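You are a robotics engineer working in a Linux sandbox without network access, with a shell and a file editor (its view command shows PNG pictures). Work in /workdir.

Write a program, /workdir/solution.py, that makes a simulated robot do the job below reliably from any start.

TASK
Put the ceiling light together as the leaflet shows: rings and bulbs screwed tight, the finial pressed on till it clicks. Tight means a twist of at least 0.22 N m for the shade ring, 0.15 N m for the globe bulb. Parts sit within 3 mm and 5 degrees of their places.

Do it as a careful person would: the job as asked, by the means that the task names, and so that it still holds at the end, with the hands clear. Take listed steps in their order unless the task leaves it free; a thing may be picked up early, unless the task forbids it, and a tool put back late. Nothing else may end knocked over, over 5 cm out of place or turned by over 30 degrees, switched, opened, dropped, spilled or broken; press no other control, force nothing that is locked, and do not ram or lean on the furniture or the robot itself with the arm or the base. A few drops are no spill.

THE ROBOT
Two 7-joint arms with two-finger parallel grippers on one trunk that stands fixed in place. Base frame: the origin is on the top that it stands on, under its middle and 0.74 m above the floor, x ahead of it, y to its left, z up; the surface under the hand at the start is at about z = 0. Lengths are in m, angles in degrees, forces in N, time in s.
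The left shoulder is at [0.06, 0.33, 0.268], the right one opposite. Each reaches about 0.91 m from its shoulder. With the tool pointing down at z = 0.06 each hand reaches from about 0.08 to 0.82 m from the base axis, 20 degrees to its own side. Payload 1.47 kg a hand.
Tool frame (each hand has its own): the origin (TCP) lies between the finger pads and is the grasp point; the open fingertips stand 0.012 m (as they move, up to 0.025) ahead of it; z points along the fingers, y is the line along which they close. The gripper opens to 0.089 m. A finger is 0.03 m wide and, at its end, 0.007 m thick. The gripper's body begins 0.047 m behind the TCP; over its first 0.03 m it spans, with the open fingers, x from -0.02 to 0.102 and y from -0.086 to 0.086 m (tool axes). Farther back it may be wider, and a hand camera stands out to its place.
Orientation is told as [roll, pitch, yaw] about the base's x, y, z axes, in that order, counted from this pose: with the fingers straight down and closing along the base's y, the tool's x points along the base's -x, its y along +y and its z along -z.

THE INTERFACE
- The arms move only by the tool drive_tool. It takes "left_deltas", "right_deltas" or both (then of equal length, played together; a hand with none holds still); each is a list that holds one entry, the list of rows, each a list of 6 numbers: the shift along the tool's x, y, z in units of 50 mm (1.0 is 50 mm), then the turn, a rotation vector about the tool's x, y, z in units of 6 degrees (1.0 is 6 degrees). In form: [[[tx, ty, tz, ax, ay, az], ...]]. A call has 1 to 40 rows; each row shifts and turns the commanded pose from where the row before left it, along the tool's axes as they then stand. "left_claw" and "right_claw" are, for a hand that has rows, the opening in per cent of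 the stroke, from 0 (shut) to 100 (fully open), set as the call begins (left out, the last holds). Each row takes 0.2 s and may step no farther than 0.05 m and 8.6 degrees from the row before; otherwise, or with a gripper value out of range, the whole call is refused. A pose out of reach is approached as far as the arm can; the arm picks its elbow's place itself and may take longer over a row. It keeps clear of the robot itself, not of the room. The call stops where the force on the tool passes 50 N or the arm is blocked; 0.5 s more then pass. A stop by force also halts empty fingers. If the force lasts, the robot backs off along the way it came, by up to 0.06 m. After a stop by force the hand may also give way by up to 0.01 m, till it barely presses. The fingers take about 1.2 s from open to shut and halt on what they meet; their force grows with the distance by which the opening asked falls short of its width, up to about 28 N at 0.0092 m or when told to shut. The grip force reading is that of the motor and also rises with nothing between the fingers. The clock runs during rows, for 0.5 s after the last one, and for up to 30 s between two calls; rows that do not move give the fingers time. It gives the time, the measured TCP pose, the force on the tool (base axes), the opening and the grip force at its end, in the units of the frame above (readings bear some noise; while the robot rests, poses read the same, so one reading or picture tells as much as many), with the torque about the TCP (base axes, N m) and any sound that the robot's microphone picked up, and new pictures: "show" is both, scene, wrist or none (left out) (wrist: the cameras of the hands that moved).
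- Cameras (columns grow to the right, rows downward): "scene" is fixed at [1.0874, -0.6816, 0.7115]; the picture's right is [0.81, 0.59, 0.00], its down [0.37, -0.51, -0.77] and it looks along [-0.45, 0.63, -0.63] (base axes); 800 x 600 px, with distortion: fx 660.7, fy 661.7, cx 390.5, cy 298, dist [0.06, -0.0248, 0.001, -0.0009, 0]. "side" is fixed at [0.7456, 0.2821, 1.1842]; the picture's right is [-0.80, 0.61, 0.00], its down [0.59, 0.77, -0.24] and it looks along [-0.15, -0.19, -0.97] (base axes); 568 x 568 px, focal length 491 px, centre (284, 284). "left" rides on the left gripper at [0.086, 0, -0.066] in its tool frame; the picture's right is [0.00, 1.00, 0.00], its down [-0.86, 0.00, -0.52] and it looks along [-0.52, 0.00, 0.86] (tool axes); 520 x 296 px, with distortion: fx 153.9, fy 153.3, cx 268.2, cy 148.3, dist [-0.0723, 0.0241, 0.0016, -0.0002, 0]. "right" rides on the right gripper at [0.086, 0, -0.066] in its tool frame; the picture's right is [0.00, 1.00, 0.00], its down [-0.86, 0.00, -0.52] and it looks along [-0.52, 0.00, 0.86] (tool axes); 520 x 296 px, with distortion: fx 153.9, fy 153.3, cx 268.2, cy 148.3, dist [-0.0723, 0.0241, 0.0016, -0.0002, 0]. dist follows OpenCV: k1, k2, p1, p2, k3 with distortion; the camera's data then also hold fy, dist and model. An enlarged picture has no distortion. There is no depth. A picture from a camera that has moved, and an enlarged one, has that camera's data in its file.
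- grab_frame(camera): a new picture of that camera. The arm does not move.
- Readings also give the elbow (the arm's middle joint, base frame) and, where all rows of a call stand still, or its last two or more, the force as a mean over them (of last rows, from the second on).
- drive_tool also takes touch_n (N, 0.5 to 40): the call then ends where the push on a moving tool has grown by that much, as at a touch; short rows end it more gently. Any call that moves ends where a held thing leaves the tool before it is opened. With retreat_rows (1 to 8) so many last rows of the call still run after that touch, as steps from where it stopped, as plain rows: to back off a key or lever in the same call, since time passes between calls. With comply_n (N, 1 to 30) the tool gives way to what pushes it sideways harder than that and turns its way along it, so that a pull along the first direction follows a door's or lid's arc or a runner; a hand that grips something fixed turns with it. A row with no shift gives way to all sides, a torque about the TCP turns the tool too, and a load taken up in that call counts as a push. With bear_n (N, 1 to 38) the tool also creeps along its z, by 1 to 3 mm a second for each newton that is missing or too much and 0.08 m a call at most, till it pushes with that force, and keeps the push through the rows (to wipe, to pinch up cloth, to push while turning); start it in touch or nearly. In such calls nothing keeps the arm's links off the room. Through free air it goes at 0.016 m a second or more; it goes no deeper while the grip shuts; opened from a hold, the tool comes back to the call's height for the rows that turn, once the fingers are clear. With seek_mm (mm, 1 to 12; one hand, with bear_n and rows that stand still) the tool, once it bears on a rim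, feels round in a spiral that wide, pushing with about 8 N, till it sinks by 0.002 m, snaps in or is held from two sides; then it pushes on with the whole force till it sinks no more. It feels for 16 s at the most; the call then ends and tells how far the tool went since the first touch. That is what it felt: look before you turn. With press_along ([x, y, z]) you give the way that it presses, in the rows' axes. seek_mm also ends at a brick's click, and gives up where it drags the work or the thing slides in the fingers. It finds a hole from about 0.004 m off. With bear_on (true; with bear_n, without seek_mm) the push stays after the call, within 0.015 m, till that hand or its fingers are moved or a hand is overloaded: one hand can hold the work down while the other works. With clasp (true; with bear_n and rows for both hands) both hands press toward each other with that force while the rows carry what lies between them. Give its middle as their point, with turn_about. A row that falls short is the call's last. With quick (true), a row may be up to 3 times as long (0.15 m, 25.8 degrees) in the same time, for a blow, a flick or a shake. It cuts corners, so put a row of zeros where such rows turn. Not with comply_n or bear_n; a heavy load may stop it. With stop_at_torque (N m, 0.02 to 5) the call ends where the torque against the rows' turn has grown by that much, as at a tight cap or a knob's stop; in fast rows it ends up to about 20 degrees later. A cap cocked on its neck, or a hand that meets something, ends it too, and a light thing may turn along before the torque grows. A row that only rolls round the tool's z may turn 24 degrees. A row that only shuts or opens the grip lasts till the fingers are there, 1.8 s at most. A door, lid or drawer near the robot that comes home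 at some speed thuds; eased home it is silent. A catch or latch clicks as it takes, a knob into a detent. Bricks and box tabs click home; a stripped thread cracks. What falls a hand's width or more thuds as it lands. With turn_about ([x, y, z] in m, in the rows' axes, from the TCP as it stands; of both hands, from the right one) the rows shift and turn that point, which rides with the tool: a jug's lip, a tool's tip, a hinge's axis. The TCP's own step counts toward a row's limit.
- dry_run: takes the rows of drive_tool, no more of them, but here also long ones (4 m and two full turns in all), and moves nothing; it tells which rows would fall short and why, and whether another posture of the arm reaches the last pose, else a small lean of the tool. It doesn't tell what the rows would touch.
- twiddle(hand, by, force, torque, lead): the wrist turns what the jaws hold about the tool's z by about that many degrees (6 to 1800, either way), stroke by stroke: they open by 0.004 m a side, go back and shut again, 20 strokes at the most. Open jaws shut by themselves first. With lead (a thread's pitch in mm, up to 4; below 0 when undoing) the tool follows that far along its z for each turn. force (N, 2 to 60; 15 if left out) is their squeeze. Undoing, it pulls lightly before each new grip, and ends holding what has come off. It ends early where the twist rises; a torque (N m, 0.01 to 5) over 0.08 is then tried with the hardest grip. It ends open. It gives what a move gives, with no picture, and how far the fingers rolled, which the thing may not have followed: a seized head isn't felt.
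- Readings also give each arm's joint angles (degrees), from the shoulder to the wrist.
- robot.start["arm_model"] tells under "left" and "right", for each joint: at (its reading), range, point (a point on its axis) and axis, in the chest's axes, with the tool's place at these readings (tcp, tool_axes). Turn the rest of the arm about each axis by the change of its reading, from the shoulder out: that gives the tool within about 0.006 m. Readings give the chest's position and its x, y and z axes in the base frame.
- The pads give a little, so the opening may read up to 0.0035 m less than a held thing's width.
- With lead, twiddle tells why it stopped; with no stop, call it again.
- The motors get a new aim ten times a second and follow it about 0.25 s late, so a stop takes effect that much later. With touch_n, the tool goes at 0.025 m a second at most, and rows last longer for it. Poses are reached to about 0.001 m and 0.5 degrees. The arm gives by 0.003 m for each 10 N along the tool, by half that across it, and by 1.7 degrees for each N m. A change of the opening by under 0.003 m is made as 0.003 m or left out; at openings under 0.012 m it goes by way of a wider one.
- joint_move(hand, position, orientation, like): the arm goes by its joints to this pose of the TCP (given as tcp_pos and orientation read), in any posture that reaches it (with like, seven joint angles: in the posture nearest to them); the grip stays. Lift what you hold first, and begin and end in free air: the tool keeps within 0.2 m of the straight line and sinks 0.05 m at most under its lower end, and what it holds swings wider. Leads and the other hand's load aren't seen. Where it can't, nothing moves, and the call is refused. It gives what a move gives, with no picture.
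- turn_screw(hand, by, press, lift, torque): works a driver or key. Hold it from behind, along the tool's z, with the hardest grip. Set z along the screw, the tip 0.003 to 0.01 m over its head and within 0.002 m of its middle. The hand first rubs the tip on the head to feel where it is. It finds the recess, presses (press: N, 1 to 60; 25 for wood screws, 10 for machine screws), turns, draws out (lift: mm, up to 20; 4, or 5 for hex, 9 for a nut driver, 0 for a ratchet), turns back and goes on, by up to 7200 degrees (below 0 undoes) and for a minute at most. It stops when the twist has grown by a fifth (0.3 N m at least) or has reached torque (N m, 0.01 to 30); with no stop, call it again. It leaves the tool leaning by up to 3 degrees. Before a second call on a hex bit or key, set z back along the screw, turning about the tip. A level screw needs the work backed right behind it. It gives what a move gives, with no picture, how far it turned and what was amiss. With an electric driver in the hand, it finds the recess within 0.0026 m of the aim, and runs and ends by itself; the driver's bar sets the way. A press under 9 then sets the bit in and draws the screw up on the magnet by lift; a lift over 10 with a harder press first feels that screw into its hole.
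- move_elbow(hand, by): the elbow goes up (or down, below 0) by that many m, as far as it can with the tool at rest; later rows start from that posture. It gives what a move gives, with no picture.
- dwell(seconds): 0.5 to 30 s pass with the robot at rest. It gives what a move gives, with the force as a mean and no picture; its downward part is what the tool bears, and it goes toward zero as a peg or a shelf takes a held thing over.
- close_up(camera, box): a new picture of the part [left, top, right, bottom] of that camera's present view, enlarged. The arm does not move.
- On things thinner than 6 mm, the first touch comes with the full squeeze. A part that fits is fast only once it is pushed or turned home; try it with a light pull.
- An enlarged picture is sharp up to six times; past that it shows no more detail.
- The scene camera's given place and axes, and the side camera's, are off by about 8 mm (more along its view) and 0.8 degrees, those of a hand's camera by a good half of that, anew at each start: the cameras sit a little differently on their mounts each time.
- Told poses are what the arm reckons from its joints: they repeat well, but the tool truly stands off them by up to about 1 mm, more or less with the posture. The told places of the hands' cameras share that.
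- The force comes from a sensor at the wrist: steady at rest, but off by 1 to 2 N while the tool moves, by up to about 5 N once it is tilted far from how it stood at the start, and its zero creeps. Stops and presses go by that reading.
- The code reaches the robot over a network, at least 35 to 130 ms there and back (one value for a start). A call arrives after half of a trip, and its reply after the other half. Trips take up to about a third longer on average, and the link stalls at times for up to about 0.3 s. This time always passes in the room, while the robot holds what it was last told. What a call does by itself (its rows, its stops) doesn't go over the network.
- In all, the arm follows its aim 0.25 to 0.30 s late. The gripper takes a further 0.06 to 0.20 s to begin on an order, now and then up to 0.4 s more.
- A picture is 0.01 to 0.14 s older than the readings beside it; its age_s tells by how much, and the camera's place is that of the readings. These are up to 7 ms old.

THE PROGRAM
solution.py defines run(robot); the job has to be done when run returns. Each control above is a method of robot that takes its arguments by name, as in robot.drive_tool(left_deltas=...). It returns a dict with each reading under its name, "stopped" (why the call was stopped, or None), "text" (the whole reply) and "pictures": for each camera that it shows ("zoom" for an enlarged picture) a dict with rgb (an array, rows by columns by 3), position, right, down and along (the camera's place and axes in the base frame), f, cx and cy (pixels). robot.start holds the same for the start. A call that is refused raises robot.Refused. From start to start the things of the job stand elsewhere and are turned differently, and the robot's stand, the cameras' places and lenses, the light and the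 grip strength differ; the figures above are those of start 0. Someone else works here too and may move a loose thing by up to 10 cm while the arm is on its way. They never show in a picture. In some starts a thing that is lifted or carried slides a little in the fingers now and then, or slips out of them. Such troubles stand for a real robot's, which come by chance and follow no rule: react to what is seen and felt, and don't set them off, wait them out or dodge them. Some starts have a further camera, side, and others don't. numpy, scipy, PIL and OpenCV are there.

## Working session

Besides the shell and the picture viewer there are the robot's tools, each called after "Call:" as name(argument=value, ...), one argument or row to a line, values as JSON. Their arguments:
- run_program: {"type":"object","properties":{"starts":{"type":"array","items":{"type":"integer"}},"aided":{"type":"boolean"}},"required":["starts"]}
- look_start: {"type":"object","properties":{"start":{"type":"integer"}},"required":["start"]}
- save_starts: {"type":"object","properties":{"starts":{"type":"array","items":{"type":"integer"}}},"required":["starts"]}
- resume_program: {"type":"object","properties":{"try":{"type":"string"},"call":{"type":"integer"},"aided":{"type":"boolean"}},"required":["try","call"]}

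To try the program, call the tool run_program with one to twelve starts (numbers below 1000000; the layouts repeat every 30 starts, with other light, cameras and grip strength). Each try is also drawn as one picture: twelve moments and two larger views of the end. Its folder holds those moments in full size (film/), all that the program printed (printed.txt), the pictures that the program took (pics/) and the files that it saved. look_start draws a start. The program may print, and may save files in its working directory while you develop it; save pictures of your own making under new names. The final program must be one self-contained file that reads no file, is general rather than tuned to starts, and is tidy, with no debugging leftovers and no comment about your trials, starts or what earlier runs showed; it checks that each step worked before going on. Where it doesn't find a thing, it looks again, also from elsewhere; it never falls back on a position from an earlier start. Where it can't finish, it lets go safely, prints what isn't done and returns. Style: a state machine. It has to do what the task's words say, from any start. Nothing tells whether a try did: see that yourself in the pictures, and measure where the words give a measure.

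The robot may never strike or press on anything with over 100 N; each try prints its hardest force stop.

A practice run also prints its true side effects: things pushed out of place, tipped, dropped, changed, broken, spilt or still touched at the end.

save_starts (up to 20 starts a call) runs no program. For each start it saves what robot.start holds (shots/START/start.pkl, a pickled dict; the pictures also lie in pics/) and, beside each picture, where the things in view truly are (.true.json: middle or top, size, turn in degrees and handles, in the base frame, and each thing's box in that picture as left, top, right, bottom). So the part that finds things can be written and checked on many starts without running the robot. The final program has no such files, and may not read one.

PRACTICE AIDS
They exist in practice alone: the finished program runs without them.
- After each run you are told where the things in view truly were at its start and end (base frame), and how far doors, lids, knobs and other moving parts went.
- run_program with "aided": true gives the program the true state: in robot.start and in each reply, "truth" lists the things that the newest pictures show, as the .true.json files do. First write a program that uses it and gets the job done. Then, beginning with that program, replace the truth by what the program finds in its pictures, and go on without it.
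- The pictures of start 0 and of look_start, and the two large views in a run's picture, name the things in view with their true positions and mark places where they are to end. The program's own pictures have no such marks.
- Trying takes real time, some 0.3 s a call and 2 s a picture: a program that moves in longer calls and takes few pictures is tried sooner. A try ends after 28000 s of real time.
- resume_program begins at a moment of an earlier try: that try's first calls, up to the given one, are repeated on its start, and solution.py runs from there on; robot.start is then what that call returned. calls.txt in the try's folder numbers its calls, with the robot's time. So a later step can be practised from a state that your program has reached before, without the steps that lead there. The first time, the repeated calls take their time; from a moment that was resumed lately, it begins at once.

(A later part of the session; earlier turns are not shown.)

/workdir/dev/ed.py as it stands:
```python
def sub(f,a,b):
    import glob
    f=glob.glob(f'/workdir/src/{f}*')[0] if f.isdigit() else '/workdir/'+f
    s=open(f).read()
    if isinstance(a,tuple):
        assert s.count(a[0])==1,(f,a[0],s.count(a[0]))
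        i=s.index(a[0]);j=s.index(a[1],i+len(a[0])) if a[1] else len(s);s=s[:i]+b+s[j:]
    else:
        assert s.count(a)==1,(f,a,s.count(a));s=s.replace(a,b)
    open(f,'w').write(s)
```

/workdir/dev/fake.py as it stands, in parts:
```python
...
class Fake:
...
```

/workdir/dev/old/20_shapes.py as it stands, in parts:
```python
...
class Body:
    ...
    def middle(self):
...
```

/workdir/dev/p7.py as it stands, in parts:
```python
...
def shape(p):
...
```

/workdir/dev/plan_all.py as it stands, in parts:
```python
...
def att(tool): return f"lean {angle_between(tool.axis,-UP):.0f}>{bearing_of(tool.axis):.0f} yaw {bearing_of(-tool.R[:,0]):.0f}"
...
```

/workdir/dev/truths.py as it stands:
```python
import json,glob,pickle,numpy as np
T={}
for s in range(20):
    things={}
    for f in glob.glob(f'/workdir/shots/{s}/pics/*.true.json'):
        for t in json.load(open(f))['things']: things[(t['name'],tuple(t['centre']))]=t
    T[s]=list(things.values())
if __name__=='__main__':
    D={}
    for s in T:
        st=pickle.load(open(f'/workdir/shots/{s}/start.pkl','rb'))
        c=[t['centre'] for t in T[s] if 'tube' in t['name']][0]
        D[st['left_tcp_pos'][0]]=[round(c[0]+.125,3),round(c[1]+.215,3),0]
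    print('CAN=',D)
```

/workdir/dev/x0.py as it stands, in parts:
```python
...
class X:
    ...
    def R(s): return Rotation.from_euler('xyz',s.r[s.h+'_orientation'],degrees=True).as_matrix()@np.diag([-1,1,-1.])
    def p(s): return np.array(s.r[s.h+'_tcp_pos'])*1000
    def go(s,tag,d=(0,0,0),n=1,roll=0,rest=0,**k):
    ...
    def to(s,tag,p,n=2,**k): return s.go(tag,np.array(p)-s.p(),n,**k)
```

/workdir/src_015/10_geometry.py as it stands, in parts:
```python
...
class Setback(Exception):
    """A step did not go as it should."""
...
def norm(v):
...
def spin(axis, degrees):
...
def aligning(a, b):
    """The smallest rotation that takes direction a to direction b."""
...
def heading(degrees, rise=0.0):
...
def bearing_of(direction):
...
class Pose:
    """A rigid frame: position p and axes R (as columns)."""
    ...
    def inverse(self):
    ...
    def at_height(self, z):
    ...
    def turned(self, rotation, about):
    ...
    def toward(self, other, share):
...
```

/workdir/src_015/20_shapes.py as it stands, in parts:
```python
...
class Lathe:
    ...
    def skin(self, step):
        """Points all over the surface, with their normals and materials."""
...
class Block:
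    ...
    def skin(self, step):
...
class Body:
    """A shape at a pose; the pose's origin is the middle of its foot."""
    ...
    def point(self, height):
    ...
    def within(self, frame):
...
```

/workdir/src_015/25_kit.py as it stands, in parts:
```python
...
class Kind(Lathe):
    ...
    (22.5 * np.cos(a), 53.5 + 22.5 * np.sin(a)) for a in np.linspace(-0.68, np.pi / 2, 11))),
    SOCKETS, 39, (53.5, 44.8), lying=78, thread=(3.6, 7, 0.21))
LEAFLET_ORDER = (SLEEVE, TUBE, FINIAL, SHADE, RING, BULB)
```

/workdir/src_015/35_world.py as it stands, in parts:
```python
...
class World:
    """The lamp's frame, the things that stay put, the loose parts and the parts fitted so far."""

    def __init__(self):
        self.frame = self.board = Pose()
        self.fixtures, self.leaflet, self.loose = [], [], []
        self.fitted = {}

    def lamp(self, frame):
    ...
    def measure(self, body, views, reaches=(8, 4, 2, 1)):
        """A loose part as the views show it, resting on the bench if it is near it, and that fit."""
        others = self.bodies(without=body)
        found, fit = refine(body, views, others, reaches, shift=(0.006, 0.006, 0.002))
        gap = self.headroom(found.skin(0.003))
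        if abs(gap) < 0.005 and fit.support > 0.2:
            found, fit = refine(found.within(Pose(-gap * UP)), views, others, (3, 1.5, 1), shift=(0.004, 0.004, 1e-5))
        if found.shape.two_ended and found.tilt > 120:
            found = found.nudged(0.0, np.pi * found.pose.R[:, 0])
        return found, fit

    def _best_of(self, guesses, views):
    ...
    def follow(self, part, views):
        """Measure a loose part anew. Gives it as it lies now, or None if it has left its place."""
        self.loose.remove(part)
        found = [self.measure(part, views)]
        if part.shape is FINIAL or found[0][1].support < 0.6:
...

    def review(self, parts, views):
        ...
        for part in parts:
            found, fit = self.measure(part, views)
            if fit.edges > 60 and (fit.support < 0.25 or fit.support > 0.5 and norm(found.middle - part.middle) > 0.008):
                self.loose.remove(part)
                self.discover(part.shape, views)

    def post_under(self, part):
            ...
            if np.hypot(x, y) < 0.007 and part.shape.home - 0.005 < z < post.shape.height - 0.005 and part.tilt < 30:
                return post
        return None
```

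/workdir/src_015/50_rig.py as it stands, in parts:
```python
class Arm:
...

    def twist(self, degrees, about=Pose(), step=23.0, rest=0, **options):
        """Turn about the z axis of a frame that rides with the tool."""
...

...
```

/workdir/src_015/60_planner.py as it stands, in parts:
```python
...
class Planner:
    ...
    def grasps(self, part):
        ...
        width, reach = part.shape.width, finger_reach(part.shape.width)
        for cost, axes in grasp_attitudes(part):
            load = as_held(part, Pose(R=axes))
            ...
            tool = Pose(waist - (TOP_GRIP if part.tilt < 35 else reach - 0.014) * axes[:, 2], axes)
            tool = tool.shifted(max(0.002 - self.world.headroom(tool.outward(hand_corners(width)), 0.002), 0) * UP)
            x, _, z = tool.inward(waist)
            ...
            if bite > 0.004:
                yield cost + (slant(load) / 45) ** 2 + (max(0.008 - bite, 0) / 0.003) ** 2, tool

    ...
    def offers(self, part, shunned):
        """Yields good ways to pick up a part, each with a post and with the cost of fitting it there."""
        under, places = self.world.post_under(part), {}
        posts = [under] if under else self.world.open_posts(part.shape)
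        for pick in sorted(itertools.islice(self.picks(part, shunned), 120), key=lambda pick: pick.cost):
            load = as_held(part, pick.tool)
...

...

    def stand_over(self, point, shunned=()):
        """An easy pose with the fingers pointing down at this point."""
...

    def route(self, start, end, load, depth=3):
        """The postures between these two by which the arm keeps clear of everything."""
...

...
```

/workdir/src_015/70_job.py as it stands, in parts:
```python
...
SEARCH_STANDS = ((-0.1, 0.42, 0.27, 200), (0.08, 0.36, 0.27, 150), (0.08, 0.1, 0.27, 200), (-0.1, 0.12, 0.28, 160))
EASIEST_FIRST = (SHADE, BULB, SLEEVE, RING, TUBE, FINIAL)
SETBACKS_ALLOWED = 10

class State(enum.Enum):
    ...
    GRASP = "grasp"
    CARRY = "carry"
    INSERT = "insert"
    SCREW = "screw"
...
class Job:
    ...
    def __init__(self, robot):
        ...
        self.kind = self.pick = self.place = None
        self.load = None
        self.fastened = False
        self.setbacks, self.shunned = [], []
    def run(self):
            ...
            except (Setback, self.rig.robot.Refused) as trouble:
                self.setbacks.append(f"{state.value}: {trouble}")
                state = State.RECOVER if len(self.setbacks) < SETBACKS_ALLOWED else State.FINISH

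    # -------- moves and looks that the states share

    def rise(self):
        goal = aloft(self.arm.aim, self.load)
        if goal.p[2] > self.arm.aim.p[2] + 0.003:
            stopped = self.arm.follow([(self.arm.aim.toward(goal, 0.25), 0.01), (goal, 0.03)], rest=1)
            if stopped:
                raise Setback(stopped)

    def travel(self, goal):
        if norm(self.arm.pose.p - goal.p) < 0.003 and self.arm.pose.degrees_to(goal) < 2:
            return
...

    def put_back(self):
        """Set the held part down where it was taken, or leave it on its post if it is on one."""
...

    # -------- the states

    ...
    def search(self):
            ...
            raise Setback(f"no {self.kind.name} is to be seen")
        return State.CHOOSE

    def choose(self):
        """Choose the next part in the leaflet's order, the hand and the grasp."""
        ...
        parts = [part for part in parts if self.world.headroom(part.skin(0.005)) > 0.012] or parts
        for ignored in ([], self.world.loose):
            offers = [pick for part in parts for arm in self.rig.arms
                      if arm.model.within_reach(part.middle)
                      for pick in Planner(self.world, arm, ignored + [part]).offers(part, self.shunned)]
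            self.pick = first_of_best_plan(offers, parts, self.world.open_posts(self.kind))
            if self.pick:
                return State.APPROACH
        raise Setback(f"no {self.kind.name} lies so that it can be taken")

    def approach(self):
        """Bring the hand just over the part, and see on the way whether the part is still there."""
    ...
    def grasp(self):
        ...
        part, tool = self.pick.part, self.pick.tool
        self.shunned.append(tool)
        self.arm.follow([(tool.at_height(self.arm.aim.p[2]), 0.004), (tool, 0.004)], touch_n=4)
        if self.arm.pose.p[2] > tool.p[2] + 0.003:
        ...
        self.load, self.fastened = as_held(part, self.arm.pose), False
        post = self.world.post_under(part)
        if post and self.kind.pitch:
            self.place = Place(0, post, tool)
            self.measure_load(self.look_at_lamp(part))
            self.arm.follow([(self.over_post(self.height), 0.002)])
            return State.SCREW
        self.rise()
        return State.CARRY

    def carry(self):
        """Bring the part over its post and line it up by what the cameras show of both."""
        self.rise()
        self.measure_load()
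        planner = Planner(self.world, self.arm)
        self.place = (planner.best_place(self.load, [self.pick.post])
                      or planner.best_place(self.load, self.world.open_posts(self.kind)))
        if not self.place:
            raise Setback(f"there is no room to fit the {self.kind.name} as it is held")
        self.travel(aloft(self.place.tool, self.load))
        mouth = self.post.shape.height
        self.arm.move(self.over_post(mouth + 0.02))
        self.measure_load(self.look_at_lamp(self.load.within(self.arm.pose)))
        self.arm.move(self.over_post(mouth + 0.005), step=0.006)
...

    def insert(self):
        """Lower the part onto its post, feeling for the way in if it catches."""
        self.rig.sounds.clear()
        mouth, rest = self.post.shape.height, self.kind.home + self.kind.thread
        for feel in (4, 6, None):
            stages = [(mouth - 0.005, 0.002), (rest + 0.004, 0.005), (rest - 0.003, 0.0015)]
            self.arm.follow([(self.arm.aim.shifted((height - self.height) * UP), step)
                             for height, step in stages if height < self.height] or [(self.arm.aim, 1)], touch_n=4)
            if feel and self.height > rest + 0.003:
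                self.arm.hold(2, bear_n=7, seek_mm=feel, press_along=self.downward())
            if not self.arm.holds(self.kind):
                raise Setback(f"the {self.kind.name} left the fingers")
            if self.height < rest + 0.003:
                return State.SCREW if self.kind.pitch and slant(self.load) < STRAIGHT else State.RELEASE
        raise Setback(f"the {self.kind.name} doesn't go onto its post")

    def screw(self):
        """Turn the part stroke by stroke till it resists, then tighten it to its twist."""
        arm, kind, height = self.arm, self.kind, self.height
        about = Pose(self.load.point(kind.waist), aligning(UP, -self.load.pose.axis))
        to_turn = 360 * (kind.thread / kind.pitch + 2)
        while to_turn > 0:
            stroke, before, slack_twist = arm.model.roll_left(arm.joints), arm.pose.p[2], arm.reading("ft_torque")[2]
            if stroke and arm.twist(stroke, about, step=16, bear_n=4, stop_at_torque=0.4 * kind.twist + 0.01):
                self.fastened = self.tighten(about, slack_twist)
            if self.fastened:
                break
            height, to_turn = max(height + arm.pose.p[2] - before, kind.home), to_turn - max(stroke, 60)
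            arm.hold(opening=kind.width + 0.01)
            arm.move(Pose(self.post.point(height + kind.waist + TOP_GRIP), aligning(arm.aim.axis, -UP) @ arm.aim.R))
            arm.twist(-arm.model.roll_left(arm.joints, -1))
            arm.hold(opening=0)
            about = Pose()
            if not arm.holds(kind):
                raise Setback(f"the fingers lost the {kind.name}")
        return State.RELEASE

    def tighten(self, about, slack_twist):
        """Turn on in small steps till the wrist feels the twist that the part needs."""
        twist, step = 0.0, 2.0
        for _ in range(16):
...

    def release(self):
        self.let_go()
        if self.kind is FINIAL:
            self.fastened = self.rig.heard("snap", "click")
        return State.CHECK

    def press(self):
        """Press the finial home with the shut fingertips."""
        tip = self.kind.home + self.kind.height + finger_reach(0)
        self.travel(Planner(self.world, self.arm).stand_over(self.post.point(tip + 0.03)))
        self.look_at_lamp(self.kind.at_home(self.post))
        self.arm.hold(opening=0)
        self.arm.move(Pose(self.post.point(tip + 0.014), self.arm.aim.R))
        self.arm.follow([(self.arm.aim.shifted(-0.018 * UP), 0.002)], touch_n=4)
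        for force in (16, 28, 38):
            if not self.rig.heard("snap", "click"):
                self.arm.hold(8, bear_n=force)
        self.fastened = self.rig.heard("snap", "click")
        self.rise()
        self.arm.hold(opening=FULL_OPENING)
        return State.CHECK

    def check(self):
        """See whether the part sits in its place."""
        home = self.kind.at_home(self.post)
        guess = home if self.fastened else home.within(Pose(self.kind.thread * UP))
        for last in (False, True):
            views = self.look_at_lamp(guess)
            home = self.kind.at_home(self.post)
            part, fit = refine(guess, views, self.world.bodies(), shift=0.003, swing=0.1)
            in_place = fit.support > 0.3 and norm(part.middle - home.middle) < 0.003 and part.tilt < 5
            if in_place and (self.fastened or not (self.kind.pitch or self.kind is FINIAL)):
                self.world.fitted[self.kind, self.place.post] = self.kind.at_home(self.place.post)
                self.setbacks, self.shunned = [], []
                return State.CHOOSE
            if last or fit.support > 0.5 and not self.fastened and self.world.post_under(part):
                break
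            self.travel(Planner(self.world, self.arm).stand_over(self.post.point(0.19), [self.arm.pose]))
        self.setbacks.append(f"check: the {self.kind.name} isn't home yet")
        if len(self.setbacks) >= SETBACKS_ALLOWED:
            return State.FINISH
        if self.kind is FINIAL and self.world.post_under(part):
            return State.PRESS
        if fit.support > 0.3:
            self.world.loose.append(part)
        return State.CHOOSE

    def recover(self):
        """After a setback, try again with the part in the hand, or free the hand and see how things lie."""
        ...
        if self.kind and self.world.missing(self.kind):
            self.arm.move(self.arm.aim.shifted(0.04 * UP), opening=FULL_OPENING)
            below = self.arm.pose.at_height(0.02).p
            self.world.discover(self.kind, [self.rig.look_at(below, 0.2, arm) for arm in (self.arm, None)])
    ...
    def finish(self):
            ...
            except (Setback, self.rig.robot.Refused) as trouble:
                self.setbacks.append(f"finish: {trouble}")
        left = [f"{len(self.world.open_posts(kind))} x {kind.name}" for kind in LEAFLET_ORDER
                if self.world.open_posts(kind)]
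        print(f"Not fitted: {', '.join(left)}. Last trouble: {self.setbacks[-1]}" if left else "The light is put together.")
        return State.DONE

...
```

```bash
cd /workdir; cat dev/x0.py > solution.py; cat >> solution.py <<'EOF'
def run(robot):
    x=X(robot,'left')
    def put(px,py):
        x.go('',(0,0,228-x.p()[2]),4)
        x.to('',(px,py,228),6,rest=1)
        x.to('over',(px,py,163),4,rest=1)
        x.go('socket',(0,0,-24),16,touch_n=4)
        if x.p()[2]>147: x.go('seek',n=2,bear_n=7,seek_mm=4)
    put(595.8,-101.5)
    x.go('',left_claw=75)
    x.go('',(0,0,70),4)
    x.to('',(665,185,215),6,rest=1)
    x.to('',(665,185,120),4,rest=1)
    x.to('down',(665,185,77),6,rest=1)
    x.go('grip',left_claw=0)
    put(455.2,-18)
    x.go('turn',n=15,roll=240,bear_n=4)
EOF
```

```text
(no output)
```

Call:
resume_program(
  try="015_start1",
  call=491,
)

```text
start 1: the program ran to its end; ended at 780 s after 16 calls; force stops 0; side effects: cl bulb0 is still touched; picture: runs/018_start1/film.png
truly, at the start (base frame, m): socket sleeve middle [0.692, -0.229, 0.029], turned -52.0 degrees; enamel shade middle [0.666, -0.468, 0.026], turned 72.0 degrees; socket sleeve middle [0.588, -0.235, 0.029], turned 90.0 degrees; enamel shade middle [0.423, -0.39, 0.028], turned -171.0 degrees; socket sleeve middle [0.505, -0.26, 0.029], turned 94.0 degrees; enamel shade middle [0.467, 0.335, 0.028], turned 90.0 degrees; stem tube middle [0.425, -0.235, 0.053], turned 90.0 degrees; shade ring middle [0.577, 0.263, 0.02], turned 175.0 degrees; shade ring middle [0.652, 0.433, 0.016], turned 29.0 degrees; shade ring middle [0.68, 0.275, 0.02], turned 90.0 degrees; globe bulb middle [0.665, 0.185, 0.05], turned 90.0 degrees; globe bulb middle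 [0.565, 0.185, 0.05], turned 90.0 degrees; globe bulb middle [0.465, 0.185, 0.05], turned 90.0 degrees; finial middle [0.68, 0.362, 0.029], turned 90.0 degrees; light leaflet middle [0.226, -0.033, 0.133], turned 90.0 degrees; lamp canopy middle [0.55, -0.02, 0.068], turned 90.0 degrees
truly, at the end (base frame, m): socket sleeve middle [0.455, -0.018, 0.049], turned -52.0 degrees; enamel shade middle [0.454, -0.018, 0.081], turned 158.0 degrees; socket sleeve middle [0.595, -0.1, 0.049], turned 85.0 degrees; enamel shade middle [0.595, -0.1, 0.081], turned 138.0 degrees; socket sleeve middle [0.596, 0.063, 0.049], turned 154.0 degrees; enamel shade middle [0.597, 0.062, 0.081], turned 150.0 degrees; stem tube middle [0.548, -0.018, 0.073], turned 64.0 degrees; shade ring middle [0.454, -0.018, 0.077], turned -31.0 degrees; shade ring middle [0.596, 0.062, 0.077], turned 51.0 degrees; shade ring middle [0.594, -0.101, 0.077], turned -110.0 degrees; globe bulb middle [0.454, -0.018, 0.114], turned -150.0 degrees; globe bulb middle [0.596, 0.062, 0.109], turned -63.0 degrees; globe bulb middle [0.594, -0.101, 0.116], turned -167.0 degrees; finial middle [0.548, -0.019, 0.131], turned 51.0 degrees; lamp canopy middle [0.548, -0.019, 0.068], turned 89.0 degrees; lamp work board middle [0.554, -0.02, 0.015], turned 90.0 degrees
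over [ 596.3 -101.6  163. ] [-0.5, -0.6, -60.0] F [-0.1, 0.1, -1.0] Tz -0.01 w 0.0433 []
socket [ 596.  -102.4  151. ] [-0.6, -0.6, -60.0] F [-0.5, 0.4, -0.2] Tz -0.01 w 0.0433 ['stopped in row 11 (left hand): the force on the tool changed by as muc']
seek [ 595.6 -101.9  143.8] [-0.4, -0.8, -60.1] F [-3.5, 2.7, 7.9] Tz -0.05 w 0.0433 []
down [665.5 185.6  77.4] [-0.5, -0.6, -60.4] F [-0.4, -0.2, 0.0] Tz -0.01 w 0.0663 []
grip [665.5 185.6  77.8] [-0.5, -0.6, -60.4] F [-0.7, -0.2, 0.2] Tz 0.0 w 0.0433 []
over [455.8 -17.7 163. ] [-0.5, -0.6, -60.4] F [-0.6, 0.0, -0.7] Tz 0.0 w 0.0433 []
socket [454.8 -18.2 143.8] [-0.5, -0.5, -60.4] F [-1.4, -1.1, 0.5] Tz -0.03 w 0.0433 ['stopped in row 15 (left hand): the force on the tool changed by as muc']
turn [454.4 -17.  141.5] [-0.1, 0.4, 59.9] F [-4.8, 1.1, 3.7] Tz 0.02 w 0.0433 []
```

```bash
cd /workdir; cat runs/018_start1/printed.txt
```

```text
over [ 596.3 -101.6  163. ] [-0.5, -0.6, -60.0] F [-0.1, 0.1, -1.0] Tz -0.01 w 0.0433 []
socket [ 596.  -102.4  151. ] [-0.6, -0.6, -60.0] F [-0.5, 0.4, -0.2] Tz -0.01 w 0.0433 ['stopped in row 11 (left hand): the force on the tool changed by as muc']
seek [ 595.6 -101.9  143.8] [-0.4, -0.8, -60.1] F [-3.5, 2.7, 7.9] Tz -0.05 w 0.0433 []
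down [665.5 185.6  77.4] [-0.5, -0.6, -60.4] F [-0.4, -0.2, 0.0] Tz -0.01 w 0.0663 []
grip [665.5 185.6  77.8] [-0.5, -0.6, -60.4] F [-0.7, -0.2, 0.2] Tz 0.0 w 0.0433 []
over [455.8 -17.7 163. ] [-0.5, -0.6, -60.4] F [-0.6, 0.0, -0.7] Tz 0.0 w 0.0433 []
socket [454.8 -18.2 143.8] [-0.5, -0.5, -60.4] F [-1.4, -1.1, 0.5] Tz -0.03 w 0.0433 ['stopped in row 15 (left hand): the force on the tool changed by as muc']
turn [454.4 -17.  141.5] [-0.1, 0.4, 59.9] F [-4.8, 1.1, 3.7] Tz 0.02 w 0.0433 []
```

```bash
cd /workdir; cat dev/x0.py > solution.py; cat >> solution.py <<'EOF'
def run(robot):
    x=X(robot,'left');p0=x.p();tot=np.zeros(3)
    out=p0-[60,330,0];out[2]=0;out/=np.linalg.norm(out)
    for i in range(13):
        F=np.array(x.r['left_ft_force'])
        if F[2]>36: break
        d=(0.7*(p0-x.p())+0.15*F)*[1,1,0]-2.5*np.array([0,0,1])-0.6*out
        tot+=d;x.go(f'{tot.round(1)}',d)
    x.go('back',-tot+[0,0,4],4,rest=1)
EOF
```

```text
(no output)
```

Call:
resume_program(
  try="015_start1",
  call=164,
)

```text
start 1: the program ran to its end; ended at 232 s after 14 calls; force stops 0; side effects: none; picture: runs/019_start1/film.png
truly, at the start (base frame, m): socket sleeve middle [0.692, -0.229, 0.029], turned -52.0 degrees; enamel shade middle [0.666, -0.468, 0.026], turned 72.0 degrees; socket sleeve middle [0.588, -0.235, 0.029], turned 90.0 degrees; enamel shade middle [0.423, -0.39, 0.028], turned -171.0 degrees; socket sleeve middle [0.505, -0.26, 0.029], turned 94.0 degrees; enamel shade middle [0.467, 0.335, 0.028], turned 90.0 degrees; stem tube middle [0.425, -0.235, 0.053], turned 90.0 degrees; shade ring middle [0.577, 0.263, 0.02], turned 175.0 degrees; shade ring middle [0.652, 0.433, 0.016], turned 29.0 degrees; shade ring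 middle [0.68, 0.275, 0.02], turned 90.0 degrees; globe bulb middle [0.665, 0.185, 0.05], turned 90.0 degrees; globe bulb middle [0.565, 0.185, 0.05], turned 90.0 degrees; globe bulb middle [0.465, 0.185, 0.05], turned 90.0 degrees; finial middle [0.68, 0.362, 0.029], turned 90.0 degrees; light leaflet middle [0.226, -0.033, 0.133], turned 90.0 degrees; lamp canopy middle [0.55, -0.02, 0.068], turned 90.0 degrees
truly, at the end (base frame, m): socket sleeve middle [0.457, -0.02, 0.049], turned -51.0 degrees; enamel shade middle [0.666, -0.468, 0.026], turned 72.0 degrees; socket sleeve middle [0.598, -0.101, 0.049], turned 85.0 degrees; enamel shade middle [0.423, -0.39, 0.028], turned -171.0 degrees; socket sleeve middle [0.598, 0.062, 0.049], turned 154.0 degrees; enamel shade middle [0.467, 0.335, 0.028], turned 90.0 degrees; stem tube middle [0.55, -0.02, 0.073], turned 64.0 degrees; shade ring middle [0.577, 0.263, 0.02], turned 175.0 degrees; shade ring middle [0.652, 0.433, 0.016], turned 29.0 degrees; shade ring middle [0.68, 0.275, 0.02], turned 90.0 degrees; globe bulb middle [0.665, 0.185, 0.05], turned 90.0 degrees; globe bulb middle [0.565, 0.185, 0.05], turned 90.0 degrees; globe bulb middle [0.465, 0.185, 0.05], turned 90.0 degrees; finial middle [0.55, -0.02, 0.131], turned 46.0 degrees; lamp canopy middle [0.55, -0.02, 0.068], turned 90.0 degrees; lamp work board middle [0.555, -0.02, 0.015], turned 90.0 degrees
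[-0.6  0.3 -2.5] [549.4 -18.9 172.6] [0.3, -0.2, -120.1] F [-0.1, -0.4, 2.4] Tz -0.01 w 0.0 []
[-0.7  0.4 -5. ] [549.7 -19.  172.5] [0.5, -0.2, -120.1] F [-0.9, -0.1, 6.3] Tz 0.0 w 0.0 []
[-1.2  0.6 -7.5] [550.1 -19.4 172.4] [0.6, -0.2, -120.1] F [-1.6, 0.6, 9.2] Tz 0.0 w 0.0 []
[ -2.1   1.2 -10. ] [549.8 -19.3 172.4] [0.9, -0.2, -120.1] F [-0.9, 0.1, 12.6] Tz 0.0 w 0.0 []
[ -2.6   1.6 -12.5] [549.9 -19.1 172.3] [1.1, -0.3, -120.1] F [-1.4, 0.1, 14.9] Tz 0.0 w 0.0 []
[ -3.3   1.9 -15. ] [549.8 -19.4 172.2] [1.3, -0.3, -120.1] F [-0.9, 0.1, 17.0] Tz 0.0 w 0.0 []
[ -3.9   2.4 -17.5] [549.6 -19.4 172. ] [1.6, -0.3, -120.1] F [-0.7, 0.4, 20.2] Tz 0.0 w 0.0 []
[ -4.3   3.  -20. ] [549.8 -18.9 171.9] [1.8, -0.3, -120.1] F [0.0, -0.1, 22.5] Tz 0.0 w 0.0 []
[ -4.7   3.1 -22.5] [548.6 -18.7 171.2] [1.8, -0.3, -120.1] F [-2.3, 1.2, 26.5] Tz 0.02 w 0.0 ['heard: snap']
[ -4.6   3.3 -25. ] [548.6 -18.8 171.2] [1.8, -0.1, -120.1] F [-3.2, 1.6, 28.9] Tz -0.01 w 0.0 []
[ -4.7   3.6 -27.5] [548.6 -18.8 171.1] [1.8, -0.1, -120.1] F [-5.5, 3.5, 33.2] Tz 0.0 w 0.0 []
[ -5.1   4.2 -30. ] [548.6 -18.7 171.1] [2.0, -0.2, -120.1] F [-5.9, 2.8, 35.4] Tz 0.02 w 0.0 []
[ -5.5   4.6 -32.5] [548.6 -18.8 171.1] [2.0, -0.2, -120.1] F [-8.3, 4.6, 40.0] Tz 0.02 w 0.0 []
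back [550.  -19.4 176.3] [0.0, 0.1, -120.1] F [-0.2, -0.3, -0.2] Tz -0.01 w 0.0 []
```

```bash
cd /workdir; cat runs/019_start1/printed.txt
```

```text
[-0.6  0.3 -2.5] [549.4 -18.9 172.6] [0.3, -0.2, -120.1] F [-0.1, -0.4, 2.4] Tz -0.01 w 0.0 []
[-0.7  0.4 -5. ] [549.7 -19.  172.5] [0.5, -0.2, -120.1] F [-0.9, -0.1, 6.3] Tz 0.0 w 0.0 []
[-1.2  0.6 -7.5] [550.1 -19.4 172.4] [0.6, -0.2, -120.1] F [-1.6, 0.6, 9.2] Tz 0.0 w 0.0 []
[ -2.1   1.2 -10. ] [549.8 -19.3 172.4] [0.9, -0.2, -120.1] F [-0.9, 0.1, 12.6] Tz 0.0 w 0.0 []
[ -2.6   1.6 -12.5] [549.9 -19.1 172.3] [1.1, -0.3, -120.1] F [-1.4, 0.1, 14.9] Tz 0.0 w 0.0 []
[ -3.3   1.9 -15. ] [549.8 -19.4 172.2] [1.3, -0.3, -120.1] F [-0.9, 0.1, 17.0] Tz 0.0 w 0.0 []
[ -3.9   2.4 -17.5] [549.6 -19.4 172. ] [1.6, -0.3, -120.1] F [-0.7, 0.4, 20.2] Tz 0.0 w 0.0 []
[ -4.3   3.  -20. ] [549.8 -18.9 171.9] [1.8, -0.3, -120.1] F [0.0, -0.1, 22.5] Tz 0.0 w 0.0 []
[ -4.7   3.1 -22.5] [548.6 -18.7 171.2] [1.8, -0.3, -120.1] F [-2.3, 1.2, 26.5] Tz 0.02 w 0.0 ['heard: snap']
[ -4.6   3.3 -25. ] [548.6 -18.8 171.2] [1.8, -0.1, -120.1] F [-3.2, 1.6, 28.9] Tz -0.01 w 0.0 []
[ -4.7   3.6 -27.5] [548.6 -18.8 171.1] [1.8, -0.1, -120.1] F [-5.5, 3.5, 33.2] Tz 0.0 w 0.0 []
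[ -5.1   4.2 -30. ] [548.6 -18.7 171.1] [2.0, -0.2, -120.1] F [-5.9, 2.8, 35.4] Tz 0.02 w 0.0 []
[ -5.5   4.6 -32.5] [548.6 -18.8 171.1] [2.0, -0.2, -120.1] F [-8.3, 4.6, 40.0] Tz 0.02 w 0.0 []
back [550.  -19.4 176.3] [0.0, 0.1, -120.1] F [-0.2, -0.3, -0.2] Tz -0.01 w 0.0 []
```

```bash
cd /workdir && export OMP_NUM_THREADS=1; python3 - <<'EOF'
import sys
sys.argv=['x','-']
exec(open('/workdir/dev/plan_all.py').read())
f=Fake(14);j=Job(f);j.world=w=f.w
print([(b.middle*1000,round(b.tilt),round(bearing_of(b.pose.axis))) for b in w.loose_parts(BULB)],w.frame.p)
for k in LEAFLET_ORDER[:-1]:
    for p in k.posts: w.fitted[k,p]=k.at_home(p)
w.loose=w.loose_parts(BULB)
part=[b for b in w.loose if abs(b.middle[0]-.619)<.003][0]
P=Planner(w,j.rig.arms[0],[part])
pk=list(P.picks(part,[]));print(len(pk))
for p in pk[:10]: print(round(p.cost,1),att(p.tool),round(slant(as_held(part,p.tool))),[getattr(P.best_place(as_held(part,p.tool),[s]),'cost',None) for s in SOCKETS])
print([(round(o.cost,1),round(bearing_of(o.post.pose.p))) for o in P.offers(part,[])])
EOF
```

```text
[(array([565., 235.,  50.]), 0, 53), (array([619. , 212. ,  31.5]), 79, -45), (array([509. , 302. ,  31.5]), 79, -52)] [0.6 0.  0. ]
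0
[]
```

```bash
cd /workdir && export OMP_NUM_THREADS=1; python3 - <<'EOF'
exec(open('/workdir/dev/ed.py').read())
# ---- world
sub('35','''        self.fitted = {}
''','''        self.fitted, self.misfits = {}, set()
''')
sub('35','''    """The lamp's frame, the things that stay put, the loose parts and the parts fitted so far."""''',
'''    """The lamp's frame, the things that stay put, the loose parts and the parts fitted so far.

    misfits are the posts whose thread didn't catch the part that is being fitted."""''')
sub('35',('        others = self.bodies(without=body)','        if found.shape.two_ended'),'''        others = self.bodies(without=body)
        if body.shape is BULB and self.post_under(body):
            plumb = Body(BULB, Pose(body.point(BULB.waist) - BULB.waist * UP))
            return refine(plumb, views, others, reaches, swing=1e-5)
        found, fit = refine(body, views, others, reaches, shift=(0.006, 0.006, 0.002))
        gap = self.headroom(found.skin(0.003))
        if abs(gap) < 0.005 and fit.support > 0.2:
            found, fit = refine(found.within(Pose(-gap * UP)), views, others, (3, 1.5, 1), shift=(0.004, 0.004, 1e-5))
''')
sub('35',('            found, fit = self.measure(part, views)\n            if fit.edges','                self.loose.remove(part)\n                self.discover'),
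'''            found, fit = self.measure(part, views)
            shifted = fit.support > 0.5 and norm(found.middle - part.middle) > 0.008
            if fit.edges > 60 and (shifted or fit.support < 0.25):
''')
sub('35','''                return post
        return None
''','''                return post
        return None

    def posts_for(self, part):
        """The posts on which a part may yet be fitted."""
        posts = [post for post in self.open_posts(part.shape) if post not in self.misfits]
        under = self.post_under(part)
        return [under] if under in posts else posts

    def note_misfit(self, kind, post):
        self.misfits.add(post)
        if self.misfits.issuperset(self.open_posts(kind)):
            self.misfits = {post} if len(self.misfits) > 1 else set()
''')
# ---- planner
sub('60',('        for cost, axes in grasp_attitudes(part):','            tool = tool.shifted(max(0.002'),
'''        depths = ((0, TOP_GRIP),) if part.tilt < 35 else ((0, reach - 0.014), (1.5, reach - 0.007))
        for (cost, axes), (extra, ahead) in itertools.product(grasp_attitudes(part), depths):
            load = as_held(part, Pose(R=axes))
            waist = axes @ load.point(part.shape.waist)
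            tool = Pose(waist - ahead * axes[:, 2], axes)
''')
sub('60','yield cost + (slant(load)','yield cost + extra + (slant(load)')
sub('60','''        under, places = self.world.post_under(part), {}
        posts = [under] if under else self.world.open_posts(part.shape)
''','''        posts, places = self.world.posts_for(part), {}
''')
sub('60','    def stand_over(','''    def clear_spot(self, part, tool):
        """The tool's pose that lays a part, taken with this grasp, in the open with its top toward the shoulder."""
        load, shoulder = part.within(tool.inverse()), self.arm.model.points[1]
        ground = np.append(part.middle[:2], part.skin(0.003)[:, 2].min())
        options = []
        for spot in self.world.board.outward(ground_grid((-0.1, -0.36), (0.11, 0.37), 0.04) + 0.012 * UP):
            gap = self.index.query(spot + 0.02 * UP)[0] - part.shape.reach
            swing = spin(UP, bearing_of(shoulder - spot) - bearing_of(part.pose.axis) if part.tilt > 35 else 0)
            laid = tool.turned(swing, ground).shifted(spot - ground)
            if gap > 0.01 and self.room(laid, part.shape.width + 0.012) > 0.004:
                options.append(Place(self.strain(laid, load) - 100 * min(gap, 0.06), None, laid))
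        return cheapest(options)

    def stand_over(''')
# ---- rig
sub('50','    def twist(self','''    def push(self, by, rows=1):
        """Shift the commanded pose by this much, wherever the hand is held up."""
        return self._play([[*(self.pose.R.T @ by / rows), 0, 0, 0]] * rows, self.aim)

    def twist(self''')
# ---- job
sub('70','''    CARRY = "carry"
''','''    SET_ASIDE = "set_aside"
    CARRY = "carry"
''')
sub('70',('    def rise(self):','    def travel'),'''    def rise(self):
        goal = aloft(self.arm.aim, self.load)
        for _ in range(2):
            if goal.p[2] > self.arm.aim.p[2] + 0.005:
                stopped = self.arm.follow([(self.arm.aim.toward(goal, 0.25), 0.01), (goal, 0.03)], rest=1)
                if stopped:
                    raise Setback(stopped)

''')
sub('70',('    def put_back(self):','    # -------- the states'),'''    def lay_down(self, tool):
        self.travel(aloft(tool, self.load))
        self.arm.follow([(tool.shifted(0.006 * UP), 0.005), (tool.shifted(-0.001 * UP), 0.001)], touch_n=3)
        self.let_go()

    def put_back(self):
        """Set the held part down where it was taken, or leave it on its post if it is on one."""
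        if self.world.post_under(self.load.within(self.arm.pose)):
            self.let_go()
        else:
            self.lay_down(self.pick.tool)

    def look_below(self):
        """Look around the hand for the part that it was after."""
        self.arm.move(self.arm.aim.shifted(0.04 * UP), opening=FULL_OPENING)
        below = self.arm.pose.at_height(0.02).p
        self.world.discover(self.kind, [self.rig.look_at(below, 0.2, arm) for arm in (self.arm, None)])

    def try_another_post(self):
        """The thread hasn't caught the part: take it on to another post, or leave that to a better grasp."""
        self.world.note_misfit(self.kind, self.place.post)
        self.setbacks.append(f"the thread didn't catch the {self.kind.name}")
        posts = self.world.posts_for(self.load.within(self.arm.pose))
        if slant(self.load) > STRAIGHT or not Planner(self.world, self.arm).best_place(self.load, posts):
            return State.RELEASE
        if self.arm.follow([(self.arm.aim.shifted(0.012 * UP), 0.002)], touch_n=8):
            self.world.misfits.discard(self.place.post)
            return State.RELEASE
        return State.CARRY

''')
sub('70','''                self.setbacks.append(f"{state.value}: {trouble}")
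                state = State.RECOVER if len(self.setbacks) < SETBACKS_ALLOWED else State.FINISH
''','''                self.setbacks.append(str(trouble))
                state = State.RECOVER
            if len(self.setbacks) >= SETBACKS_ALLOWED and state is not State.DONE:
                state = State.FINISH
''')
sub('70','SETBACKS_ALLOWED = 10','SETBACKS_ALLOWED = 16')
sub('70',('        for ignored in ([], self.world.loose):','        raise Setback(f"no {self.kind.name} lies so'),'''        for ignored in ([], self.world.loose):
            planners = [(part, Planner(self.world, arm, ignored + [part]))
                        for part in parts for arm in self.rig.arms if arm.model.within_reach(part.middle)]
            offers = [pick for part, planner in planners for pick in planner.offers(part, self.shunned)]
            self.pick = (first_of_best_plan(offers, parts, self.world.open_posts(self.kind))
                         or cheapest(pick for part, planner in planners for pick in planner.picks(part, self.shunned)))
            if self.pick:
                self.shunned.append(self.pick.tool)
                return State.APPROACH
''')
sub('70','''        self.shunned.append(tool)
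        self.arm.follow''','''        self.arm.follow''')
sub('70',('        post = self.world.post_under(part)\n        if post and','    def carry'),'''        post = self.world.post_under(part)
        if not post:
            self.world.misfits.clear()
        elif post is self.pick.post and self.kind.pitch and slant(self.load) < STRAIGHT:
            self.place = Place(0, post, tool)
            self.measure_load(self.look_at_lamp(part))
            self.arm.follow([(self.over_post(self.height), 0.002)])
            return State.SCREW
        self.rise()
        return State.CARRY if self.pick.post else State.SET_ASIDE

    def set_aside(self):
        """Lay a part that can't be fitted from this grasp where it is easy to take."""
        spot = Planner(self.world, self.arm).clear_spot(self.pick.part, self.pick.tool)
        if not spot:
            raise Setback(f"there is no room to lay the {self.kind.name} down")
        self.lay_down(spot.tool)
        self.setbacks.append(f"the {self.kind.name} lay awkwardly")
        self.look_below()
        return State.CHOOSE

''')
sub('70',('        planner = Planner(self.world, self.arm)\n        self.place = (','        if not self.place:'),'''        planner, posts = Planner(self.world, self.arm), self.world.posts_for(self.load.within(self.arm.pose))
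        self.place = (planner.best_place(self.load, [post for post in posts if post is self.pick.post])
                      or planner.best_place(self.load, posts))
''')
sub('70',('    def insert(self):','    def release'),'''    def insert(self):
        """Lower the part onto its post, feeling for the way in if it catches."""
        self.rig.sounds.clear()
        kind, rest = self.kind, self.kind.home + self.kind.thread
        stages = [(self.post.shape.height - 0.005, 0.002), (rest + 0.004, 0.005), (kind.home - 0.003, 0.0015)]
        for feel in (4, 6, None):
            self.arm.follow([(self.arm.aim.shifted((height - self.height) * UP), step)
                             for height, step in stages if height < self.height] or [(self.arm.aim, 1)], touch_n=4)
            if feel and self.height > rest + 0.003 and self.arm.holds(kind):
                self.arm.hold(2, bear_n=7, seek_mm=feel, press_along=self.downward())
            if not self.arm.holds(kind):
                raise Setback(f"the {kind.name} left the fingers")
            if kind.pitch and self.height < rest - kind.thread / 2:
                return self.try_another_post()
            if self.height < rest + 0.003:
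                return State.SCREW if kind.pitch and slant(self.load) < STRAIGHT else State.RELEASE
        raise Setback(f"the {kind.name} doesn't go onto its post")

    def screw(self):
        """Turn the part stroke by stroke till it resists, then tighten it. If it binds early, turn it back."""
        arm, kind, height = self.arm, self.kind, self.height
        about = Pose(self.load.point(kind.waist), aligning(UP, -self.load.pose.axis))
        to_turn = 360 * (kind.thread / kind.pitch + 1.5)
        while to_turn > 0:
            stroke, before, slack_twist = arm.model.roll_left(arm.joints), arm.pose.p[2], arm.reading("ft_torque")[2]
            resists = stroke and arm.twist(stroke, about, step=16, bear_n=4, stop_at_torque=0.42 * kind.twist)
            height, to_turn = max(height + arm.pose.p[2] - before, kind.home), to_turn - max(stroke, 60)
            if resists and self.tighten(about, slack_twist):
                if height < kind.home + 0.6 * kind.thread:
                    self.fastened = True
                    return State.RELEASE
                arm.twist(-arm.model.roll_left(arm.joints, -1), about, bear_n=2)
            arm.hold(opening=kind.width + 0.01)
            arm.move(Pose(self.post.point(height + kind.waist + TOP_GRIP), aligning(arm.aim.axis, -UP) @ arm.aim.R))
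            arm.twist(-arm.model.roll_left(arm.joints, -1))
            arm.hold(opening=0)
            about = Pose()
            self.load = Body(kind, Pose(self.post.point(height))).within(arm.pose.inverse())
            if not arm.holds(kind):
                raise Setback(f"the fingers lost the {kind.name}")
        return self.try_another_post()

    def tighten(self, about, slack_twist):
        """Turn on in small steps till the wrist feels the twist that the part needs."""
        twist = 0.0
        for count in range(30):
            self.arm.twist(2.0 if count and twist < 0.1 else 1.0, about, rest=1)
            twist = self.arm.reading("ft_torque")[2] - slack_twist
            if twist >= self.kind.twist:
                return True
        return False

''')
sub('70',('    def press(self):','    def check'),'''    def press(self):
        """Press the finial home with the shut fingertips, ever harder, till it clicks."""
        arm, tips = self.arm, finger_reach(0) * UP
        top = self.kind.home + self.kind.height + tips[2]
        outward = heading(bearing_of(self.post.pose.p - arm.model.points[1]))
        self.travel(Planner(self.world, arm).stand_over(self.post.point(top + 0.03), bearing_of(outward) + HALF_TURNS))
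        self.look_at_lamp(self.kind.at_home(self.post))
        arm.hold(opening=0)
        arm.move(Pose(self.post.point(top + 0.012), arm.aim.R))
        arm.follow([(arm.aim.shifted(-0.016 * UP), 0.002)], touch_n=4)
        touch, pushed = arm.pose.outward(tips), np.zeros(3)
        for count in range(22):
            force, stray = arm.reading("ft_force"), arm.pose.outward(tips) - touch
            if self.rig.heard("snap", "click") or norm(stray) > 0.006:
                break
            # The arm gives outward as the push grows, and a finial that sticks is rocked a little.
            step = (0.00015 * force - 0.7 * stray) * [1, 1, 0] - (force[2] < 39) * 0.0025 * (UP + 0.25 * outward)
            step += (force[2] > 30) * 0.002 * heading(90 * count)
            pushed += step
            if arm.push(step):
                break
        arm.push(0.004 * UP - pushed, rows=4)
        self.fastened = self.rig.heard("snap", "click")
        self.rise()
        arm.hold(opening=FULL_OPENING)
        return State.CHECK

''')
sub('70','EASIEST_FIRST =','HALF_TURNS, SIDE_TURNS = np.array([0, 180]), np.array([90, 135, 180, 225, 270])\nEASIEST_FIRST =')
sub('60',('    def stand_over(','    def route'),'''    def stand_over(self, point, yaws):
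        """The easiest of these poses with the fingers pointing down at a point."""
        return min((Pose(point, tool_axes(yaw)) for yaw in yaws), key=self.strain)

''')
sub('70',('    def check(self):','    def recover'),'''    def check(self):
        """See whether the part sits in its place; in doubt, look from another side too."""
        kind, post = self.kind, self.place.post
        for last in (False, True):
            views = self.look_at_lamp(self.left_at)
            part, fit = self.world.measure(self.left_at, views)
            x, y, z = part.middle - kind.at_home(self.post).middle
            in_place = fit.support > 0.3 and max(np.hypot(x, y), abs(z)) < 0.003 and part.tilt < 5
            if in_place and (self.fastened or not (kind.pitch or kind is FINIAL)):
                self.world.fitted[kind, post] = kind.at_home(post)
                self.world.misfits.clear()
                self.setbacks, self.shunned = [], []
                return State.CHOOSE
            if last or fit.support > 0.5 and not self.fastened and self.world.post_under(part):
                break
            yaws = bearing_of(-self.arm.pose.R[:, 0]) + SIDE_TURNS
            self.travel(Planner(self.world, self.arm).stand_over(self.post.point(0.19), yaws))
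        self.setbacks.append(f"the {kind.name} isn't home yet")
        if kind is FINIAL and self.world.post_under(part):
            return State.PRESS
        if fit.support > 0.3:
            self.world.loose.append(part)
        return State.CHOOSE

''')
sub('70','''    def release(self):
        self.let_go()
''','''    def release(self):
        """Open the fingers and take the hand off the part."""
        height = np.clip(self.height, self.kind.home, self.kind.home + self.kind.thread * (not self.fastened))
        self.left_at = Body(self.kind, Pose(self.post.point(height)))
        self.let_go()
''')
sub('70','''        self.load = None
        self.fastened = False''','''        self.load = self.left_at = None
        self.fastened = False''')
sub('70',('            self.arm.move(self.arm.aim.shifted(0.04 * UP), opening=FULL_OPENING)\n            below','        return State.CHOOSE\n\n    def finish'),'''            self.look_below()
''')
sub('70','self.setbacks.append(f"finish: {trouble}")','self.setbacks.append(str(trouble))')
sub('70',('        print(f"Not fitted','        return State.DONE'),'''        if left:
            print(f"Not fitted: {', '.join(left)}. Last trouble: {self.setbacks[-1]}.")
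        else:
            print("The light is put together.")
''')
sub('25','thread=(3.6, 7, 0.21)','thread=(3.6, 7, 0.23)')
EOF
(timeout 570 python3 -u dev/fake.py 14 > tmp/f0.txt 2>&1 & timeout 570 python3 -u dev/fake.py 17 > tmp/f2.txt 2>&1; wait); for f in 0 2; do grep -E "PICK (gl|fin)|SETB|!!|Error|File|Not fitted|put together|cpu|aside" tmp/f$f.txt | cut -c1-170 | uniq | tail -n 22; done
```

```text
   !!BUMP drive [549.9  30.2 167.2]
   !!BUMP drive [549.3  30.6 164.7]
   !!BUMP drive [549.2  30.6 162.2]
   !!BUMP drive [549.2  30.7 159.7]
   !!BUMP drive [549.3  30.6 162.6]
   !!BUMP drive [549.9  30.2 171.2]
   !!BUMP drive [549.9  30.2 169.2]
   !!BUMP drive [549.9  30.2 167.2]
   !!BUMP drive [549.3  30.6 164.7]
   !!BUMP drive [549.2  30.6 162.2]
   !!BUMP drive [549.2  30.7 159.7]
   !!BUMP drive [549.3  30.6 162.6]
   !!BUMP drive [549.9  30.2 171.2]
   !!BUMP drive [549.9  30.2 169.2]
   !!BUMP drive [549.9  30.2 167.2]
   !!BUMP drive [549.3  30.6 164.7]
   !!BUMP drive [549.2  30.6 162.2]
   !!BUMP drive [549.2  30.7 159.7]
   !!BUMP drive [549.3  30.6 162.6]
   !!BUMP drive [549.9  30.2 171.2]
Not fitted: 1 x finial, 3 x enamel shade, 3 x shade ring, 3 x globe bulb. Last trouble: the finial isn't home yet.
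cpu 64.081383342 pictures 164
   !!BUMP drive [550.1  30.  167.1]
   !!BUMP drive [549.5  30.4 164.6]
   !!BUMP drive [549.4  30.4 162.1]
   !!BUMP drive [549.4  30.5 159.6]
   !!BUMP drive [549.5  30.3 162.5]
   !!BUMP drive [550.1  30.  171.1]
   !!BUMP drive [550.   30.  170.7]
   !!BUMP drive [550.   30.  167.1]
   !!BUMP drive [549.5  30.4 164.6]
   !!BUMP drive [549.3  30.4 162.1]
   !!BUMP drive [549.3  30.4 159.6]
   !!BUMP drive [549.5  30.3 162.5]
   !!BUMP drive [550.   30.  171.1]
   !!BUMP drive [550.1  30.  170.7]
   !!BUMP drive [550.1  30.  167.1]
   !!BUMP drive [549.5  30.4 164.6]
   !!BUMP drive [549.4  30.4 162.1]
   !!BUMP drive [549.4  30.4 159.6]
   !!BUMP drive [549.5  30.3 162.5]
   !!BUMP drive [550.1  30.  171.1]
Not fitted: 1 x finial, 3 x enamel shade, 3 x shade ring, 3 x globe bulb. Last trouble: the finial isn't home yet.
cpu 66.430491822 pictures 164
```

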